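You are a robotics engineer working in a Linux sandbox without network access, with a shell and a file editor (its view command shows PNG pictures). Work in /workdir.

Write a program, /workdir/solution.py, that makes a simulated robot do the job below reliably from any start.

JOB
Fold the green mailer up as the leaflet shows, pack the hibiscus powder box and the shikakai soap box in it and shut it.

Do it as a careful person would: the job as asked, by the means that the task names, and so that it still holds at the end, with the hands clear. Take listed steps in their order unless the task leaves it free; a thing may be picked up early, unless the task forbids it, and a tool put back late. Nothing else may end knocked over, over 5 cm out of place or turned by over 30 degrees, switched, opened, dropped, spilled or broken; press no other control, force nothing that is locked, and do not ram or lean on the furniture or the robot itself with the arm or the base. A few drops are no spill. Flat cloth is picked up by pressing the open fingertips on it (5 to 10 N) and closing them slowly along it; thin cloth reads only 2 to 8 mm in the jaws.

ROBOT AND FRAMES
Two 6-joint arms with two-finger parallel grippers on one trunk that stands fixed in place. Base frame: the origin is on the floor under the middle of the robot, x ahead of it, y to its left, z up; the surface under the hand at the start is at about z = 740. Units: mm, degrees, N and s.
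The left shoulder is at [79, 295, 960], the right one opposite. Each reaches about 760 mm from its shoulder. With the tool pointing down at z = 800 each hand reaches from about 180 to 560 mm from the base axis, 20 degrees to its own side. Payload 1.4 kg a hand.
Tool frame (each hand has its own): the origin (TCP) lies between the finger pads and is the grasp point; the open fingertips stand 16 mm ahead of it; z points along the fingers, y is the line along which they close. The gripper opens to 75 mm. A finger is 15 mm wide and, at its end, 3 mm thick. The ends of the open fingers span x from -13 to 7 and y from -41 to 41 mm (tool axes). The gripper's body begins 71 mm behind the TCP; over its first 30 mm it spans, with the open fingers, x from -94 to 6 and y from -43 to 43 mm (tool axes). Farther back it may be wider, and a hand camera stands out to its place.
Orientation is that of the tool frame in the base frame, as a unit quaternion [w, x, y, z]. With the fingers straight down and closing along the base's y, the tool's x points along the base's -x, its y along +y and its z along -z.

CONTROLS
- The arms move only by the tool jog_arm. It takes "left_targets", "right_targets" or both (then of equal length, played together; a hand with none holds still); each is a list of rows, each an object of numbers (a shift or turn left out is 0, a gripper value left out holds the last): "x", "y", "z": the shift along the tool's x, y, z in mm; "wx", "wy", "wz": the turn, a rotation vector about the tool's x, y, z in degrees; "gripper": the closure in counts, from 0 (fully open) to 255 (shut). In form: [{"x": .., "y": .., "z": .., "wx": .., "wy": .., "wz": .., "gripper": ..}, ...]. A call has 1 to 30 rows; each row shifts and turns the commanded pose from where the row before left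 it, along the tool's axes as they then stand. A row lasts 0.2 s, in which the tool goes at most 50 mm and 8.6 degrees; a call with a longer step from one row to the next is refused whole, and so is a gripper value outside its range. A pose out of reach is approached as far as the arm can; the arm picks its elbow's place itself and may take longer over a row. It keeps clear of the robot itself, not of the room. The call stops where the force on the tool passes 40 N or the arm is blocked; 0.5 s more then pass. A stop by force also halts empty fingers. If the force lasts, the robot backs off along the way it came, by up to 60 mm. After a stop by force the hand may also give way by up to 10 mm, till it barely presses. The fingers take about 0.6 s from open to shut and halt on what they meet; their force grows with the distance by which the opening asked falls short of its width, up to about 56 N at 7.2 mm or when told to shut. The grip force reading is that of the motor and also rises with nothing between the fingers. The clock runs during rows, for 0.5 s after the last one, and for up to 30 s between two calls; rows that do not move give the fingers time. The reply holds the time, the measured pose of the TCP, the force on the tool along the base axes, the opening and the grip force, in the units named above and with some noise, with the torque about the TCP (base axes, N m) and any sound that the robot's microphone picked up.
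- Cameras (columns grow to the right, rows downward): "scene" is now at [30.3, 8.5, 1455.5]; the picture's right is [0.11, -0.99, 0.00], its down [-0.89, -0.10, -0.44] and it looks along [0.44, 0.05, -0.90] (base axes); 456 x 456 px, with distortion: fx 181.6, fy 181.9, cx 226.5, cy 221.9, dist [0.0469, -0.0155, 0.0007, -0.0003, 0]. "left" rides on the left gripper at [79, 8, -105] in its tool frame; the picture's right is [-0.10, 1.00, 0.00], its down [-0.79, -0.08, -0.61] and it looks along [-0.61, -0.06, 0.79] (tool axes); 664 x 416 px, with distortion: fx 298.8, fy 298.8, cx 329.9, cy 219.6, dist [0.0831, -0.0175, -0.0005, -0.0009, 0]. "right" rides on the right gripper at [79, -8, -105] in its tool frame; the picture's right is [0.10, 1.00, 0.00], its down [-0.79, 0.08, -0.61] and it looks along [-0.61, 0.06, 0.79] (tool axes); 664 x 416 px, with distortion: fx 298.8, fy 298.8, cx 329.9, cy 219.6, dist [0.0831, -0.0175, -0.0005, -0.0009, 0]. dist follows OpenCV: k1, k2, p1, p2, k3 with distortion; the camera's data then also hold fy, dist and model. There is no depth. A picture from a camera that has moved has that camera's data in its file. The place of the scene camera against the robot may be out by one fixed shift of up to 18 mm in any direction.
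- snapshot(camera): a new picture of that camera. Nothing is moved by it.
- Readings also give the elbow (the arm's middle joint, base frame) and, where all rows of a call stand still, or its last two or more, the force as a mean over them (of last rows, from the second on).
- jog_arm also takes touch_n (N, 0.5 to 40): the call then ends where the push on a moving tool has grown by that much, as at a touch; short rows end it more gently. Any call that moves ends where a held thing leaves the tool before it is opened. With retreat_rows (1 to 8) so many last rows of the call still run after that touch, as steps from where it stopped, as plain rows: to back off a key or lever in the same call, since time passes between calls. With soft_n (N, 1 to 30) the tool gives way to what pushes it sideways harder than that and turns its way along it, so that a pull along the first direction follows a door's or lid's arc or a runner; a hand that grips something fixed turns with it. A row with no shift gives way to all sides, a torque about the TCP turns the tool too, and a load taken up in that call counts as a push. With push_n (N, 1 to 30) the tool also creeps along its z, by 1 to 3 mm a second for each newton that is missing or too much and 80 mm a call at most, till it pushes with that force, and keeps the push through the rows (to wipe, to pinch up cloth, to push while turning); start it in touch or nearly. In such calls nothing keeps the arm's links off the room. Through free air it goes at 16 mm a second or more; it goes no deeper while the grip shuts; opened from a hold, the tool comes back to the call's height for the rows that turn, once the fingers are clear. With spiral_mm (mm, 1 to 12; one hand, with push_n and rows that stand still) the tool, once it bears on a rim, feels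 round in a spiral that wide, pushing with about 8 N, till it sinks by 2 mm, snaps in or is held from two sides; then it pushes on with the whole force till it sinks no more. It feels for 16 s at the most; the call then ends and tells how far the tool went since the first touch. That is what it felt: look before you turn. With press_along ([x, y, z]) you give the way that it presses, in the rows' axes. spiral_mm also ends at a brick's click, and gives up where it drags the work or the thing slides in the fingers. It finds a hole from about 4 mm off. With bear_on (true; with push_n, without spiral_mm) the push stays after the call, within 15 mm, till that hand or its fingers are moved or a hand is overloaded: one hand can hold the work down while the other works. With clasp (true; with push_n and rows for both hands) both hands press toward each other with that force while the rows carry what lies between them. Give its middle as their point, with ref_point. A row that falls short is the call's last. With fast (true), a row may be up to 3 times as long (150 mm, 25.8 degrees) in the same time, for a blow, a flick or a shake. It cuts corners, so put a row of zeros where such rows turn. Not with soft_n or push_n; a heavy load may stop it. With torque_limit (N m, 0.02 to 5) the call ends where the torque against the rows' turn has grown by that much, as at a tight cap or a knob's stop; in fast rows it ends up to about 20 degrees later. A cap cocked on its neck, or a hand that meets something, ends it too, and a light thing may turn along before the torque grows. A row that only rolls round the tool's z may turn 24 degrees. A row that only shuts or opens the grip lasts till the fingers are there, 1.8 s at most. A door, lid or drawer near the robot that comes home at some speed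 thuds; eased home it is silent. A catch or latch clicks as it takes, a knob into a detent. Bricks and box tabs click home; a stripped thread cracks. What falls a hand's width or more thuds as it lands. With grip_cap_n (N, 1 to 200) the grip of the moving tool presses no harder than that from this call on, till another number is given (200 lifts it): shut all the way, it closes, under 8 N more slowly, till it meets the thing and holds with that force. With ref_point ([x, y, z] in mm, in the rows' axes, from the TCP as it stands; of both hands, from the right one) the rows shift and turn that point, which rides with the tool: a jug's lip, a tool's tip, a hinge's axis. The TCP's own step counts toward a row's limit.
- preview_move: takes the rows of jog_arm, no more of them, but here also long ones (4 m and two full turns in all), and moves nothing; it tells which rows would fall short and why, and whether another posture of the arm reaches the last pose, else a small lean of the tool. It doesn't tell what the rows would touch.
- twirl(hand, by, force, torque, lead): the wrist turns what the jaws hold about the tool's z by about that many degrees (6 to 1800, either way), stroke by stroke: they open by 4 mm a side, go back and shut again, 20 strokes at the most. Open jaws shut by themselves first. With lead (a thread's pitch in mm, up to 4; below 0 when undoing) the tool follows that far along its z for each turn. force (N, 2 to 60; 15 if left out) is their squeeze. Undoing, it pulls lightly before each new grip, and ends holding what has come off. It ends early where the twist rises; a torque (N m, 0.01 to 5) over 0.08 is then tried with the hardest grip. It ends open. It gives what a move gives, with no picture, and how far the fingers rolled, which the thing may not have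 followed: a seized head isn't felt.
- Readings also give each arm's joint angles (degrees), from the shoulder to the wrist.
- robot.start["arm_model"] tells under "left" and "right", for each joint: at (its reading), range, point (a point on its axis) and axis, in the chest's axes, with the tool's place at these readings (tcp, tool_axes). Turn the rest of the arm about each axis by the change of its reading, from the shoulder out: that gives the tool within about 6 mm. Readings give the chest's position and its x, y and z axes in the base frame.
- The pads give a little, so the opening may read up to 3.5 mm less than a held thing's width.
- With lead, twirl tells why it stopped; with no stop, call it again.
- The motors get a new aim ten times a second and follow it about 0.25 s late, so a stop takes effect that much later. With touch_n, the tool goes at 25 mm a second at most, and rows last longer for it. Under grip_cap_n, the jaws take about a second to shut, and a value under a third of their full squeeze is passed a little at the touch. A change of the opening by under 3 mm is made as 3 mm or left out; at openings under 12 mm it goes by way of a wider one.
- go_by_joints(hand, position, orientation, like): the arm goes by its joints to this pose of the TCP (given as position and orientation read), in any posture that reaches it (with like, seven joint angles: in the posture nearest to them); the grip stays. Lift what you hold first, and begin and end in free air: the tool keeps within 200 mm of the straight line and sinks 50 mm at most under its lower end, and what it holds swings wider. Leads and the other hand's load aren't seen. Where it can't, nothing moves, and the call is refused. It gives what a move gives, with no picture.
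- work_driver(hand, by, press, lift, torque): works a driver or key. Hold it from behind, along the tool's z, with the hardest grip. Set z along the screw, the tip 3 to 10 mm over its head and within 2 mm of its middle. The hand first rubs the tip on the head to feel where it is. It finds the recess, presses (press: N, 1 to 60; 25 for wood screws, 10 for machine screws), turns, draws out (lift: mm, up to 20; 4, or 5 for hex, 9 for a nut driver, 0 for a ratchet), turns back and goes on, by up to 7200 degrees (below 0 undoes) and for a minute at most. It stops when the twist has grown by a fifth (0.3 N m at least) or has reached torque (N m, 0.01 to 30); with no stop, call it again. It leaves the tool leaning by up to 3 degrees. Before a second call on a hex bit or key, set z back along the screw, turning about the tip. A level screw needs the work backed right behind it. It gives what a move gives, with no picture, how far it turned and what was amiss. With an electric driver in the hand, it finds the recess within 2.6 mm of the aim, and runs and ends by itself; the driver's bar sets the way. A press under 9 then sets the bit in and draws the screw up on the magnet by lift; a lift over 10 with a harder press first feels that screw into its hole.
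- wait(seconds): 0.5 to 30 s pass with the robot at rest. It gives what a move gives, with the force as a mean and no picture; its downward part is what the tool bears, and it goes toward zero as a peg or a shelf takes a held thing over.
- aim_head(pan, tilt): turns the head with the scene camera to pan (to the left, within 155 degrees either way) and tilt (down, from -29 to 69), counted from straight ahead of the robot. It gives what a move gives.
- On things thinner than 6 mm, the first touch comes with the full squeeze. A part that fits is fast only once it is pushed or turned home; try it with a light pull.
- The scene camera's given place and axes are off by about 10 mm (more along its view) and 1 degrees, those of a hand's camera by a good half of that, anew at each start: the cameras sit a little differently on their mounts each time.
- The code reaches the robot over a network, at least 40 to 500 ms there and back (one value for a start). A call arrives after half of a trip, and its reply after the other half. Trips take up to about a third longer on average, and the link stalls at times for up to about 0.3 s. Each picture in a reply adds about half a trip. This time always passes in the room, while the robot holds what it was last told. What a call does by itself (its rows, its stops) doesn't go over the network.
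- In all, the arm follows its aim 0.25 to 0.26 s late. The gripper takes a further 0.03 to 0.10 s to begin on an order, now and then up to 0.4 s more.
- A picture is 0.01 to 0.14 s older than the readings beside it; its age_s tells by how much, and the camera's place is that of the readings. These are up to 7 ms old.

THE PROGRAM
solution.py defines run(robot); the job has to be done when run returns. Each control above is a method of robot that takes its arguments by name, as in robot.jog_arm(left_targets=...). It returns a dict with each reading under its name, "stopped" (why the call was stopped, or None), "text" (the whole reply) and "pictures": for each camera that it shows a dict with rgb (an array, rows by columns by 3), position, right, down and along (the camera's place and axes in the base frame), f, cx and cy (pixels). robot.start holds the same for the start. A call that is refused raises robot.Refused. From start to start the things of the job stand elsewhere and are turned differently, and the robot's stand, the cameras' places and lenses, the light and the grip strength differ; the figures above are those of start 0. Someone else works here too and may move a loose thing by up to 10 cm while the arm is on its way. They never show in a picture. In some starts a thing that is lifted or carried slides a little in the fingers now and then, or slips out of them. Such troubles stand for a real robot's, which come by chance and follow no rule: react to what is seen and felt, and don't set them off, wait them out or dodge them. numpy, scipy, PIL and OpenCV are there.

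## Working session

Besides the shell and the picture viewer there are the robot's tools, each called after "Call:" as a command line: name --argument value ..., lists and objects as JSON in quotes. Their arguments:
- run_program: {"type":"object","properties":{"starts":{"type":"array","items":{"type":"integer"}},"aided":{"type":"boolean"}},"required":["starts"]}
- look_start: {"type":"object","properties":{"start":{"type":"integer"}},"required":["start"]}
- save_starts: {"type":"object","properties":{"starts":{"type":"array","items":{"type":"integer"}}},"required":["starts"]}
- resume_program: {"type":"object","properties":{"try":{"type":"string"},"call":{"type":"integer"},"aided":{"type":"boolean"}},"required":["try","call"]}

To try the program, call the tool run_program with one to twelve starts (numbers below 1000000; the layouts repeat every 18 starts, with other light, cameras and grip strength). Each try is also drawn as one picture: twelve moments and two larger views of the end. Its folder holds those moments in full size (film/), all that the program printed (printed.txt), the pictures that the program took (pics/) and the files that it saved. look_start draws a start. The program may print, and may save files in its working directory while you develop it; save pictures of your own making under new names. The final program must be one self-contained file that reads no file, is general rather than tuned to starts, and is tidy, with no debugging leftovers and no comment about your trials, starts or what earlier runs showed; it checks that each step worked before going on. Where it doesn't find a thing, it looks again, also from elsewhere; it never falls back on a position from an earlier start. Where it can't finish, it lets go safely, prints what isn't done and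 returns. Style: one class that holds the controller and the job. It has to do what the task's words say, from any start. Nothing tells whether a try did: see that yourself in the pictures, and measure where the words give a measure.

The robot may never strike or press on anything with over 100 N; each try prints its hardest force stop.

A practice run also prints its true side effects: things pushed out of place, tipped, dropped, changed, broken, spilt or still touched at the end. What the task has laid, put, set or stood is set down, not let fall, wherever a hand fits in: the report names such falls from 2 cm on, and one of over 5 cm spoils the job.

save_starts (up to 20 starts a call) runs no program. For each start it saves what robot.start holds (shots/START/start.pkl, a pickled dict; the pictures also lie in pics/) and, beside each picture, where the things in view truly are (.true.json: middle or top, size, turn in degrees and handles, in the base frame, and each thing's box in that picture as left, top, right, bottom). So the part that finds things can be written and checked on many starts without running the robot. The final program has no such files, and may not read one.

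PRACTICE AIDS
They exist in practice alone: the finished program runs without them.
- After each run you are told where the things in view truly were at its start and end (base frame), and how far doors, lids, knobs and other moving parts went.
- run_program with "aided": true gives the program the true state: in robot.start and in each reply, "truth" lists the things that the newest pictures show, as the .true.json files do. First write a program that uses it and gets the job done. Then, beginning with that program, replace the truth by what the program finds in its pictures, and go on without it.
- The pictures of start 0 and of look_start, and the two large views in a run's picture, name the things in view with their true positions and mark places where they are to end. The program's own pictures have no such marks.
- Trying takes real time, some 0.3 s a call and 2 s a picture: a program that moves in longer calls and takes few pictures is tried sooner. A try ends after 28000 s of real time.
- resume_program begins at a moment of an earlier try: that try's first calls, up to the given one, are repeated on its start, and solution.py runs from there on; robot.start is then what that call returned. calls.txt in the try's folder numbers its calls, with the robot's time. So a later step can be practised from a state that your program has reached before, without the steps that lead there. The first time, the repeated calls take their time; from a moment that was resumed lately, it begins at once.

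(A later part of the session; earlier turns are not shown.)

View /workdir/runs/087_start23/film.png

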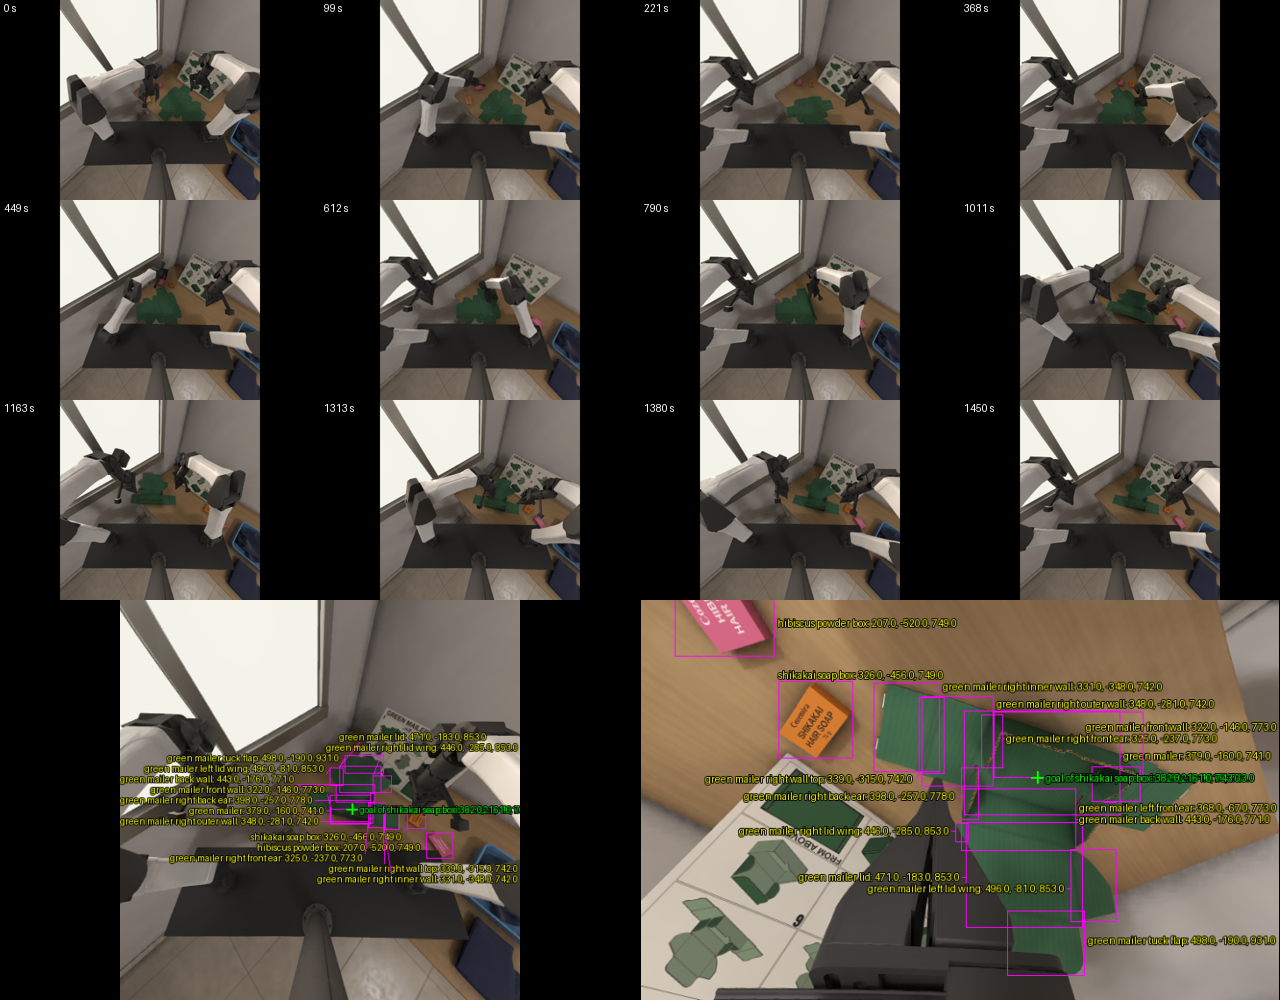

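```bash
cd /workdir && ls src dev && wc -l src/*.py && cat dev/b.sh dev/main.py dev/q.sh dev/s.sh dev/ed.py dev/off.py
```

```text
dev:
an.py
b.sh
build.sh
bx.py
calib.py
cam.py
crop.py
ctl.py
devwrap.py
dr.sh
dry.py
e1.py
e10.py
e11.py
e12.py
e13.py
e14.py
e15.py
e16.py
e17.py
e18.py
e19.py
e2.py
e20.py
e21.py
e22.py
e23.py
e24.py
e25.py
e26.py
e27.py
e28.py
e29.py
e3.py
e30.py
e31.py
e32.py
e33.py
e34.py
e35.py
e36.py
e37.py
e38.py
e39.py
e4.py
e40.py
e41.py
e42.py
e43.py
e44.py
e45.py
e46.py
e5.py
e6.py
e7.py
e8.py
e9.py
ed.py
geom.py
kin.py
lib0.py
lt.py
lv.py
m1.py
m2.py
main.py
model.py
mont.py
off.py
prim.py
q.sh
s.sh
t1.py
t2.py
t3.py
t4.py
t5.py
t6.py
v1.py
v2.py
v3.py
v4.py
v5.py
vis0.py
vt.py
zero.py

src:
a_geometry.py
b_vision.py
c_control.py
d_looking.py
e_placing.py
f_folding.py
g_run.py
   373 src/a_geometry.py
   391 src/b_vision.py
   439 src/c_control.py
   232 src/d_looking.py
   381 src/e_placing.py
   515 src/f_folding.py
     4 src/g_run.py
  2335 total
# sh dev/b.sh [main file]: development build
cd /workdir; cat src/[a-f]_*.py dev/devwrap.py dev/${1:-main}.py > solution.py; python3 -c "import ast;ast.parse(open('solution.py').read())"

def run(robot): main(robot)
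cd /workdir; for d in runs/$1_start*; do r=$(basename $d); echo "== $r"; sh dev/s.sh $r | grep -E "SETBACK|TEXT|SAVE the|CRASH|Trace|END|> put|draw_box" | grep -v "TEXT stopped" | sed -e 's/SAVE the //; s/ is not.*//; s/ are not.*//; s/; the commanded.*//; s/ powder box//; s/ soap box//; s/(the readings.*//' | cut -c1-110 | tr '\n' ';'; echo; done
# sh dev/s.sh run_startK [from] [to]: summary ; with F=1 all lines
cd /workdir; awk -v a=${2:-0} -v b=${3:-99999} '$1>=a && $1<=b || !($1 ~ /^[0-9]+$/)' runs/$1/trace.txt | { [ -n "$F" ] && cat || grep -v '^[0-9]* [lr] n'; } | grep -v "TEXT stops so far: [0-9]*\(, the hardest at [0-9]* N\)\?$" | sed -e 's/ oR=90 tR=82 iR=98 beR=90 feR=90/ [R]/; s/ oL=90 tL=82 iL=98 beL=90 feL=90/ [L]/; s/front=/f=/; s/back=/b=/' | cut -c1-${W:-170}
def sub(p,a,b,n=1):
    p='/workdir/'+p; s=open(p).read(); assert s.count(a)>=1,('missing',p,a[:60]); assert n==0 or s.count(a)==n,('count',s.count(a),a[:60]); open(p,'w').write(s.replace(a,b))
def between(p,a,b,new):
    p='/workdir/'+p; s=open(p).read(); i=s.index(a); j=s.index(b,i+1) if b else len(s); open(p,'w').write(s[:i]+new+s[j:])
A,B,C,D,E,F=['src/'+n+'.py' for n in 'a_geometry b_vision c_control d_looking e_placing f_folding'.split()]; W='dev/devwrap.py'
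"""offline job object from a saved state"""
import glob,pickle,time,sys
exec(''.join(open(f).read() for f in sorted(glob.glob('/workdir/src/[a-f]_*.py'))))
np.set_printoptions(precision=1,suppress=True,linewidth=220)
class Fake:
    class Refused(Exception): pass
    def __init__(s):
        s.start={'text':'','stopped':None}
        for h in SIDE:
            c=forward(h,REST[h]); s.start.update({h+'_position':c.tcp,h+'_orientation':np.roll(Rotation.from_matrix(c.tool).as_quat(),1),h+'_opening':0,h+'_gripper_force':0})
def job(path):
    j=MailerJob(Fake()); d=pickle.load(open(path,'rb')); j.__dict__.update({k:d[k] for k in('errors','pose','angles','boxes','packed','scene_camera')}); j.room=Room(*d['room']); return j
def explain(j,script,pose,rigid=ARM_BALLS,thr=8):
    poses=np.array([pose],float); yaw,centre=on_table(poses); resting={h:j.balls(h,REST[h][None],0) for h in SIDE}; arms=dict(resting); worst={}
    for i,m in enumerate(script):
        if m.tcp is None: arms[m.hand]=resting[m.hand]; continue
        q,margin,cmd=j.postures(m,poses); chain=forward(m.hand,q)._replace(tcp=centre+yaw@m.tcp,tool=yaw@m.tool); balls=arms[m.hand]=arm_balls(chain,m.opening)
        own=(balls[:,:rigid]-centre[:,None])@yaw; card=panel_cuboids(panel_frames(m.angles))
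        apart=norm(balls[:,:BULKY_BALLS,None]-arms[OTHER[m.hand]][:,None,:BULKY_BALLS])-RADII[:BULKY_BALLS]-RADII[:BULKY_BALLS,None]
        jn=np.minimum(q-LIMITS[:,0],LIMITS[:,1]-q)[0].argmin()+1
        v={f'joint{jn}':margin[0],'cmd':joint_margin(cmd)[0]+5,'room':j.room_gap(balls,RADII)[0],'trunk':(cuboid_gap(balls,TRUNK)-RADII).min(),'card':(cuboid_gap(own,card)-RADII[:rigid]).min(),'table':(own[...,2]-RADII[:rigid]).min(),'arms':min(apart[:,:ARM_BALLS].min(),apart[...,:ARM_BALLS].min()),'cardlee':j.card_leeway(m.angles,poses)[0]}
        if m.place[2]<6: v['support']=on_map(j.room.support,centre+yaw@m.place)[0]
        for k,a in v.items():
            if a<worst.get(k,(thr*(1 if k[0]=='j' or k in('cmd','cardlee') else 3),))[0]: worst[k]=(round(a),i,m.hand[0],m.place.round().astype(int).tolist())
    return worst
```

```bash
cd /workdir && cat src/e_placing.py
```

```text
    # ------------------------------------------------------------------- where to work from

    def rehearse(self, variant, angles=None):
        """The moments that an action would pass, thinned out, and the folds that it would leave."""
        state = dict(vars(self))
        self.goal, self.jaws, self.holding, self.clicked = dict(self.goal), dict(self.jaws), set(), set()
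        self.flip, self.worker, self.angles, self.script = *variant[:2], angles or self.angles, []
        variant.action()
        moments, angles = self.script, self.angles
        vars(self).update(state)
        script, last = [], {}
        for moment in moments:
            before = last.get(moment.hand)
            if (before is None or before.tcp is None or moment.tcp is None or norm(moment.tcp - before.tcp) > 15
                    or abs(moment.tool - before.tool).max() > 0.1 or norm(moment.force - before.force) > 5):
                script.append(moment)
                last[moment.hand] = moment
        return script, angles

    def card_leeway(self, angles, poses):
        """How far the mailer stays from what stands about and from tipping off the table."""
        points = placed(card_samples(angles), poses)
        gap = np.minimum(on_map(self.room.things, points), cuboid_gap(points, TRUNK[:1])).min(-1)
        weight = placed(face_points(angles).mean(0)[None], poses)[..., 0, :]
        return np.minimum(gap + 5, on_map(self.room.support, weight) - 50) / 2

    def leeway(self, script, poses, rigid=ARM_BALLS):
        """What a script has to spare with the mailer at each pose; rigid balls must miss the card."""
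        moves = [moment for moment in script if moment.tcp is not None]
        (yaw, centre), alive = on_table(poses), np.arange(len(poses))
        for moment in moves[::5] + moves[2::5]:
            alive = alive[inverse(moment.hand, centre[alive] + yaw[alive] @ moment.tcp,
                                  yaw[alive] @ moment.tool)[1] > HOPELESS]
        spare, arms = np.full(len(poses), HOPELESS), {}
        spare[alive] = AMPLE
        for moment in script:
            if moment.tcp is None:
                arms.pop(moment.hand, None)
                continue
            q, margin, command = self.postures(moment, poses[alive])
            turn, origin = yaw[alive], centre[alive]
            chain = forward(moment.hand, q)._replace(tcp=origin + turn @ moment.tcp, tool=turn @ moment.tool)
            balls = arms[moment.hand] = arm_balls(chain, moment.opening)
            own, card = (balls[:, :rigid] - origin[:, None]) @ turn, panel_cuboids(panel_frames(moment.angles))
            gaps = [self.room_gap(balls, RADII) - 5, (cuboid_gap(balls, TRUNK) - RADII).min(1) - 3,
                    (np.minimum(cuboid_gap(own, card), own[..., 2]) - RADII[:rigid]).min(1) + 4]
            if len(arms) == 2:
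                gaps += [arm_gap(arms[hand], arms[OTHER[hand]]) - 8 for hand in SIDE]
            if moment.place[2] < 13 or moment.force[2] < -8:
                gaps.append(on_map(self.room.support, origin + turn @ moment.place) - 10)
            least = np.min([spare[alive], margin, joint_margin(command) + 5, *np.array(gaps) / 2], 0)
            spare[alive], keep = np.maximum(least, HOPELESS), least > HOPELESS
            alive, arms = alive[keep], {hand: balls[keep] for hand, balls in arms.items()}
        return spare

    def discomfort(self, script, poses):
        """The cost of doing a script with the mailer at each pose."""
        spare = self.leeway(script, poses.reshape(-1, 3)).reshape(poses.shape[:-1])
        alive = spare > HOPELESS
        for moment in [moment for moment in script if moment.tcp is not None][::12]:
            spare[alive] = np.minimum(spare[alive], self.card_leeway(moment.angles, poses[alive]))
        return np.where(spare > HOPELESS, 40 * (AMPLE - spare) + 60 * np.maximum(3 - spare, 0), 1e4)

    def tolls(self):
        """The cost of taking the mailer, as it is now, one step through each of POSES."""
        toll = 4 + 15 * np.maximum(6 - self.card_leeway(self.angles, POSES), 0)
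        card = depth_inside(discs(card_samples(self.angles), 20))
        for name in set(self.boxes) - self.packed:
            yaw, centre = on_table(POSES)
            toll += 6 * (on_map(card, turned(np.swapaxes(yaw, -1, -2), on_table(self.boxes[name])[1] - centre)) > -40)
        toll[[0, -1]] = toll[:, [0, -1]] = 1e3
        return toll

    def course(self, cost, toll):
        """The cost still to come from each of POSES, and the cheapest chain of poses from here."""
        steps = np.mgrid[-1:2, -1:2, -1:2].transpose(1, 2, 3, 0)
        to_come = cost
        for _ in range(70):
            to_come = np.minimum(cost, grey_erosion(to_come, structure=-3 * norm(steps), mode='wrap') + toll)
        cell = np.int32(np.round((self.pose - POSES[0, 0, 0]) / POSE_STEP))
        cells = [np.r_[np.clip(cell[:2], 1, np.array(cost.shape[:2]) - 2), cell[2]]]
        while len(cells) < 80:
            here, around = tuple(cells[-1] % cost.shape), cells[-1] + steps.reshape(-1, 3)
            if to_come[here] >= cost[here]:
                break
            cells.append(around[np.argmin(to_come[tuple((around % cost.shape).T)] + 3 * norm(steps).ravel())])
        return to_come, np.array([self.pose, *POSES[0, 0, 0] + np.array(cells)[1:] * POSE_STEP])

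    def zone(self, script, pose, path=()):
        """Map of the distance into where the card or the hands' low parts pass at a box's height."""
        points = [placed(card_samples(self.angles), step) for step in path]
        moves = [moment for moment in script if moment.tcp is not None]
        points += [placed(card_samples(moment.angles), pose) for moment in moves[::12]]
        radii = [np.full(len(part), 14) for part in points]
        for moment in moves:
            points.append(self.balls(moment.hand, self.postures(moment, pose)[0], moment.opening))
            radii.append(RADII + 8)
        points, radii = np.concatenate(points), np.concatenate(radii)
        low = points[:, 2] - radii < TABLE + 28
        return depth_inside(cv2.morphologyEx(np.uint8(discs(points[low], radii[low])), cv2.MORPH_CLOSE, np.ones((9, 9))) > 0)

    def foresee(self, stages):
        """Notes where the stages will probably need room, so that boxes are put out of their way."""
        angles, pose, poses = self.angles, self.pose, POSES[::2, ::2, ::2].reshape(-1, 3)
        for stage in stages:
            scripts, ends = zip(*(self.rehearse(variant, angles) for variant in stage.variants))
            away = norm(np.c_[(poses - pose)[:, :2], 3 * wrap(poses[:, 2] - pose[2])])
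            cost = np.array([self.discomfort(script, poses) for script in scripts]) + 0.3 * away
            variant, best = np.unravel_index(np.argmin(cost), cost.shape)
            angles, pose = ends[variant], poses[best]
            self.later_zones[stage.title] = self.zone(scripts[variant], pose)

    def prepare(self, stage):
        """Moves the mailer, and boxes that are in the way, till a stage can be done; says how."""
        self.spot_boxes(self.view('scene'))
        for name in sorted(set(BOXES) - self.packed - set(self.boxes)):
            self.locate_box(name)
        scripts, fields, movable = [self.rehearse(variant)[0] for variant in stage.variants], None, True
        for attempt in range(18):
            here = [self.discomfort(script, self.pose[None])[0] for script in scripts]
            slack, path = 160 + 15 * attempt, [self.pose]
            if movable and min(here) > slack:
                fields, toll = fields or [self.discomfort(script, POSES) for script in scripts], self.tolls()
                to_come, path = self.course(np.min(fields, 0), toll)
            if len(path) == 1 or min(here) < at_poses(to_come, path[:1])[0] + slack:
                self.require(min(here) < 1e4, 'there is no room to work')
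                if not self.clear_boxes(self.zone(scripts[np.argmin(here)], self.pose)):
                    return stage.variants[np.argmin(here)]
                continue
            best = np.argmin([at_poses(field, path[-1:])[0] for field in fields])
            if self.clear_boxes(self.zone(scripts[best], path[-1], path)):
                continue
            if self.angles['front'] > 60 and self.carry(path):
                self.look()
            else:
                movable = self.drag(to_come, toll)
        raise Setback('the mailer could not be brought into place')

    # ------------------------------------------------------------------------ moving the mailer

    def front_grip(self, x, tool, height, angle=89, force=0, opening=None):
        """Fingers on either face of the standing front wall."""
        return Way(on_card('front', {'front': angle}, x, -56.5 - height + CARD / 2), spin(X, 90 - angle) @ tool,
                   -force * Z, opening=opening)

    def take_front(self, hand, x, tool):
        grip = partial(self.front_grip, x, tool, angle=self.angles['front'])
        self.approach(hand, grip(110, opening=32), grip(76))
        self.move(hand, grip(36), step=10)
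        self.pinch(hand, self.front_grip(x, tool, 36)._replace(folds={'front': 89}))

    def let_go(self, hand):
        way = self.goal[hand]._replace(force=0 * Z, folds={})
        self.move(hand, way, way, way._replace(opening=30), way, way, way._replace(place=way.place + 78 * Z), step=20)

    def carry(self, path):
        """Slides the mailer along as much of a path as one grip on its front wall allows."""
        self.flip, options = 1, []
        for hand in SIDE:
            for heading, lean, x in product((0, 180), (0, 20, 38, -20), (28, -28)):
                tool = leaning(lean, heading)
                reach, hold = ([self.moment(hand, self.front_grip(x, tool, height))] for height in (110, 36))
                spare = np.minimum.accumulate(np.minimum(self.leeway(reach, path, BULKY_BALLS),
                                                         self.leeway(hold, path, BULKY_BALLS)))
                steps = np.sum(spare > 2)
                options.append((steps + 0.2 * spare[steps - 1] - 0.01 * abs(lean), steps, hand, x, tool))
        _, steps, hand, x, tool = max(options, key=lambda option: option[0])
        if steps < 2:
            return False
        self.rest(OTHER[hand])
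        self.take_front(hand, x, tool)
        way, rows = self.front_grip(x, tool, 38), []
        for self.pose in np.r_[path[:1], (path[:steps - 2] + path[1:steps - 1] + path[2:steps]) / 3, [path[steps - 1]]]:
            rows += self.rows_to(hand, rows[-1] if rows else self.aim[hand], way, 14, 3.5)
        self.play(hand, rows)
        self.check_card(hand)
        self.let_go(hand)
        return True

    def plan_drag(self, to_come, toll):
        """The fingertip's pulls on the flat card, best first, each judged with the best one after it."""
        pulls = np.concatenate([length * np.stack(cos_sin(np.arange(0, 360, 22.5)), 1)
                                for length in (20, 45, 80, 130, 200)])
        folded = norm(np.array([on_card(list(PANELS)[panel_at(grab)], self.angles, *grab) for grab in GRABS])
                      - np.c_[GRABS, 0 * GRABS[:, 0]]) > 8
        grabs, pulls = np.repeat(GRABS[~folded], len(pulls), 0), np.tile(pulls, (np.sum(~folded), 1))

        def pulled(poses):
            ends, start = dragged(poses, grabs, pulls)
            tips = np.array([start, start + pulls])
            reach = np.min([norm(tips - base[:2]).max(0) for base in ARM_BASE.values()], 0)
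            able = (reach < 540) & np.all((tips[..., 0] > 250) & (on_map(self.room.support, tips) > 25), 0)
            fare = (at_poses(toll, ends) + at_poses(toll, (poses + ends) / 2)) * norm(pulls) / 80
            return ends, np.where(able, 12 + fare, np.inf)

        ends, fare = pulled(self.pose[None])
        able = np.nonzero(np.isfinite(fare))[0]
        further, second_fare = pulled(ends[able, None])
        stopping, going_on = at_poses(to_come, ends[able]), (at_poses(to_come, further) + second_fare).min(1)
        order = able[np.argsort(fare[able] + np.minimum(stopping, going_on) + 0.3 * stopping)]
        return zip(grabs[order], pulls[order], ends[order])

    def finger_pull(self, start, pull, height):
        """A hand and its lean for drawing a fingertip from start (base frame), and the ways of it."""
        self.flip, options = 1, []
        for hand, lean, roll in product(SIDE, (0, 18, 36, 55), (0, 70, -70)):
            out = start + pull / 2 - ARM_BASE[hand][:2]
            tool = leaning(lean, np.degrees(np.arctan2(out[1], out[0]))) @ spin(Z, roll)
            ways = [Way(*self.from_base(np.r_[at, TABLE + height + up], tool), opening=0)
                    for at, up in ((start, 55), (start, 0), (start + pull, 0), (start + pull, 55))]
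            spare = self.leeway([self.moment(hand, way) for way in ways], self.pose[None], BULKY_BALLS)[0]
            options.append((spare - 0.06 * lean - 0.01 * abs(roll), hand, ways))
        merit, hand, ways = max(options, key=lambda option: option[0])
        return (hand, ways) if merit > 1 else None

    def pull(self, hand, ways, force):
        hover, start, end, _ = ways
        self.approach(hand, hover, start._replace(place=start.place + 9 * Z))
        self.move(hand, start._replace(place=start.place - 6 * Z), start._replace(force=-force * Z), step=10)
        self.move(hand, end._replace(force=force * (0.55 * unit(end.place - start.place) - Z)), step=14)
        self.lift_off(hand, 55)
        self.rest(*SIDE)

    def drag(self, to_come, toll):
        """Draws the flat mailer some way with a fingertip, and says whether that can be done."""
        for grab, pull, end in islice(self.plan_drag(to_come, toll), 40):
            plan = self.finger_pull(placed(np.r_[grab, 0][None], self.pose)[0, :2], pull, CARD / 2)
            if plan:
                if not self.clear_boxes(self.zone([], end, np.linspace(self.pose, end, 8))):
                    self.pull(*plan, 6)
                    self.pose = (self.pose + 3 * end) / 4
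                    self.glance()
                return True
        return False

    # ------------------------------------------------------------------------- moving the boxes

    def box_way(self, pose, lean, height, opening=None):
        """Fingers across a box at a pose of the base frame."""
        return Way(*self.from_base(np.r_[pose[:2], TABLE + height], leaning(lean, pose[2])), point=PAD_CENTRE,
                   opening=opening)

    def box_leeway(self, hand, name, poses, lean, roughly=False):
        """What the hand has to spare on a box at each pose."""
        spare, tools = np.full(len(poses), AMPLE), leaning(lean, poses[:, 2])
        for height in (11, 75):
            tcps = on_table(poses)[1] + height * Z - tools @ PAD_CENTRE
            q, margin = readings_for(hand, self.errors[hand], tcps, tools)
            spare = np.minimum(spare, margin)
            if not roughly:
                spare = np.minimum(spare, self.clearance(hand, q, FULL_OPENING, name, table=False) / 2 + 3)
        return spare

    def box_grips(self, name, hands, leans):
        """The ways to take a box, best first: hand, lean and the box's pose as that grip has it."""
        poses = self.boxes[name] + [[0, 0, 0], [0, 0, 180]]
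        grips = [(spare - 0.05 * abs(lean), hand, lean, pose) for hand, lean in product(hands, leans)
                 for spare, pose in zip(self.box_leeway(hand, name, poses, lean), poses) if spare > 2.5]
        return [grip[1:] for grip in sorted(grips, key=lambda grip: -grip[0])]

    def has_box(self, hand, name):
        return abs(self.reading[hand + '_opening'] - BOXES[name][1] + 1) < 6

    def pick(self, hand, name, pose, lean):
        """Takes a box after a last look at it; gives the pose that it had."""
        self.fly(hand, self.box_way(pose, lean, 80, FULL_OPENING))
        found = find_box(self.view(hand), name, self.on_the_table)
        if found and found[1] < 2.5:
            change = found[0] - pose
            change[2] = wrap(2 * change[2]) / 2
            self.boxes[name], pose = found[0], pose + change
            self.require(norm(change) < 20, f'the {name} was moved')
        else:
            self.spot_boxes(self.view('scene'))
            self.require(norm(self.boxes[name][:2] - pose[:2]) < 15, f'the {name} was moved')
        at = partial(self.box_way, pose, lean)
        self.move(hand, at(36))
        self.settle(hand)
        self.move(hand, at(11), step=10)
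        self.require(self.reached(hand)[2] < 18, f'the fingers came down on the {name}')
        self.grip(hand, 0, rows=7, cap=18)
        self.require(self.has_box(hand, name), f'the {name} is not in the jaws')
        tool = leaning(lean, pose[2])
        self.load[hand] = (box_corners(name, pose) - on_table(pose)[1] - 11 * Z) @ tool + PAD_CENTRE
        del self.boxes[name]
        self.move(hand, at(60), step=15)
        return pose

    def set_down(self, hand, name, at, *slide):
        """Lowers a box from 35 mm and lets go; at gives the way for a height, slide what comes between."""
        self.move(hand, at(35), step=12)
        self.settle(hand, 1.5, 2)
        self.require(self.has_box(hand, name), f'the {name} slipped out')
        self.move(hand, at(8), *slide, step=6)
        self.move(hand, self.goal[hand]._replace(force=0 * Z, opening=BOXES[name][1] + 7),
                  *[self.goal[hand]._replace(force=0 * Z)] * 2, at(14), at(65), step=15)
        self.load[hand] = None

    def put(self, hand, name, pose, lean):
        at = partial(self.box_way, pose, lean)
        self.fly(hand, at(60))
        self.set_down(hand, name, at)
        self.boxes[name] = pose

    def transfer(self, name, grip, deliver):
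        """Picks a box and delivers it; if that fails with the box in hand, it is put back."""
        self.flip, (hand, lean, pose) = 1, grip
        pose = self.pick(hand, name, pose, lean)
        try:
            deliver()
        except Setback:
            if self.load[hand] is not None and self.has_box(hand, name):
                self.put(hand, name, pose, lean)
            raise

    def parking_places(self, name, zone):
        """Poses for a box outside a zone, and the cost of each."""
        spots = MAP_POINTS[::4, ::4].reshape(-1, 3)
        card = depth_inside(discs(self.card_points(), 14))
        free = (on_map(self.room.support, spots) > 55) & (on_map(self.room.things, spots) > 65) & (
            on_map(card, spots) < -65)
        for other in set(self.boxes) - self.packed - {name}:
            free &= norm(spots[:, :2] - self.boxes[other][:2]) > 115
        poses = np.array([(x, y, yaw) for x, y, _ in spots[free] for yaw in range(-180, 180, 20)])
        cost = 20 * np.maximum(intrusion(zone, name, poses) + 20, 0) + 0.05 * norm(poses[:, :2] - self.boxes[name][:2])
        for later in self.later_zones.values():
            cost += np.clip(intrusion(later, name, poses) + 45, 0, 40)
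        return poses, cost

    def packing_cost(self, name, poses, packers, roughly=False):
        """How hard it would be to take a box for packing from each pose."""
        spare = np.max([self.box_leeway(hand, name, poses + [0, 0, turn], PACKING_LEAN, roughly)
                        for hand in packers or SIDE for turn in (0, 180)], 0)
        return (40 if packers else 6) * np.clip(10 - spare, 0, 14)

    def park(self, name, zone, packers=()):
        """Puts a box out of a zone, where it can be taken for packing (by one of the packers).

        Says whether it was moved: it is left if no place is much farther out of the zone.
        """
        self.locate_box(name)
        self.rest(*SIDE)
        poses, cost = self.parking_places(name, zone)
        rough_cost, options = cost + self.packing_cost(name, poses, packers, roughly=True), []
        for hand, lean, pose in self.box_grips(name, SIDE, (0, 16, 31, 45, -16))[:5]:
            order = np.argsort(rough_cost + 10 * (AMPLE - self.box_leeway(hand, name, poses, lean, roughly=True)))
            best = np.r_[order[:100], order[100:800:7]]
            spare = self.box_leeway(hand, name, poses[best], lean)
            total = cost[best] + self.packing_cost(name, poses[best], packers) + 10 * (AMPLE - spare)
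            total[spare < 3] = np.inf
            options.append((total.min() + 10 * len(options), (hand, lean, pose), poses[best[np.argmin(total)]]))
        total, grip, target = min(options, key=lambda option: option[0], default=(np.inf, None, None))
        if not np.isfinite(total):
            self.draw_box(name)
        elif packers or intrusion(zone, name, target) < intrusion(zone, name, self.boxes[name]) - 12:
            self.transfer(name, grip, partial(self.put, grip[0], name, target, grip[1]))
        else:
            return False
        return True

    def draw_box(self, name):
        """Draws a box that cannot be gripped to a freer place, with a fingertip on its top."""
        start = self.boxes[name][:2]
        ends = start + np.concatenate([length * np.stack(cos_sin(np.arange(0, 360, 20)), 1) for length in (40, 80)])
        card = depth_inside(discs(self.card_points(), 14))
        room = np.min([on_map(self.room.support, ends), on_map(self.room.things, ends), -on_map(card, ends)]
                      + [norm(ends - pose[:2]) - 50 for other, pose in self.boxes.items() if other != name], 0)
        stretch = np.min([abs(norm(ends - base[:2]) - 420) for base in ARM_BASE.values()], 0)
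        for end in ends[np.argsort(stretch + 4 * np.maximum(80 - room, 0))[:12]]:
            plan = self.finger_pull(start, end - start, BOXES[name][2] - 1)
            if plan:
                self.pull(*plan, 5)
                self.boxes[name] = np.r_[end, self.boxes[name][2]]
                return
        raise Setback(f'the {name} cannot be reached')

    def clear_boxes(self, zone):
        """Parks a box that lies in a zone, and says whether it did."""
        return any(intrusion(zone, name, self.boxes[name]) > -4 and self.park(name, zone)
                   for name in sorted(set(self.boxes) - self.packed))
```

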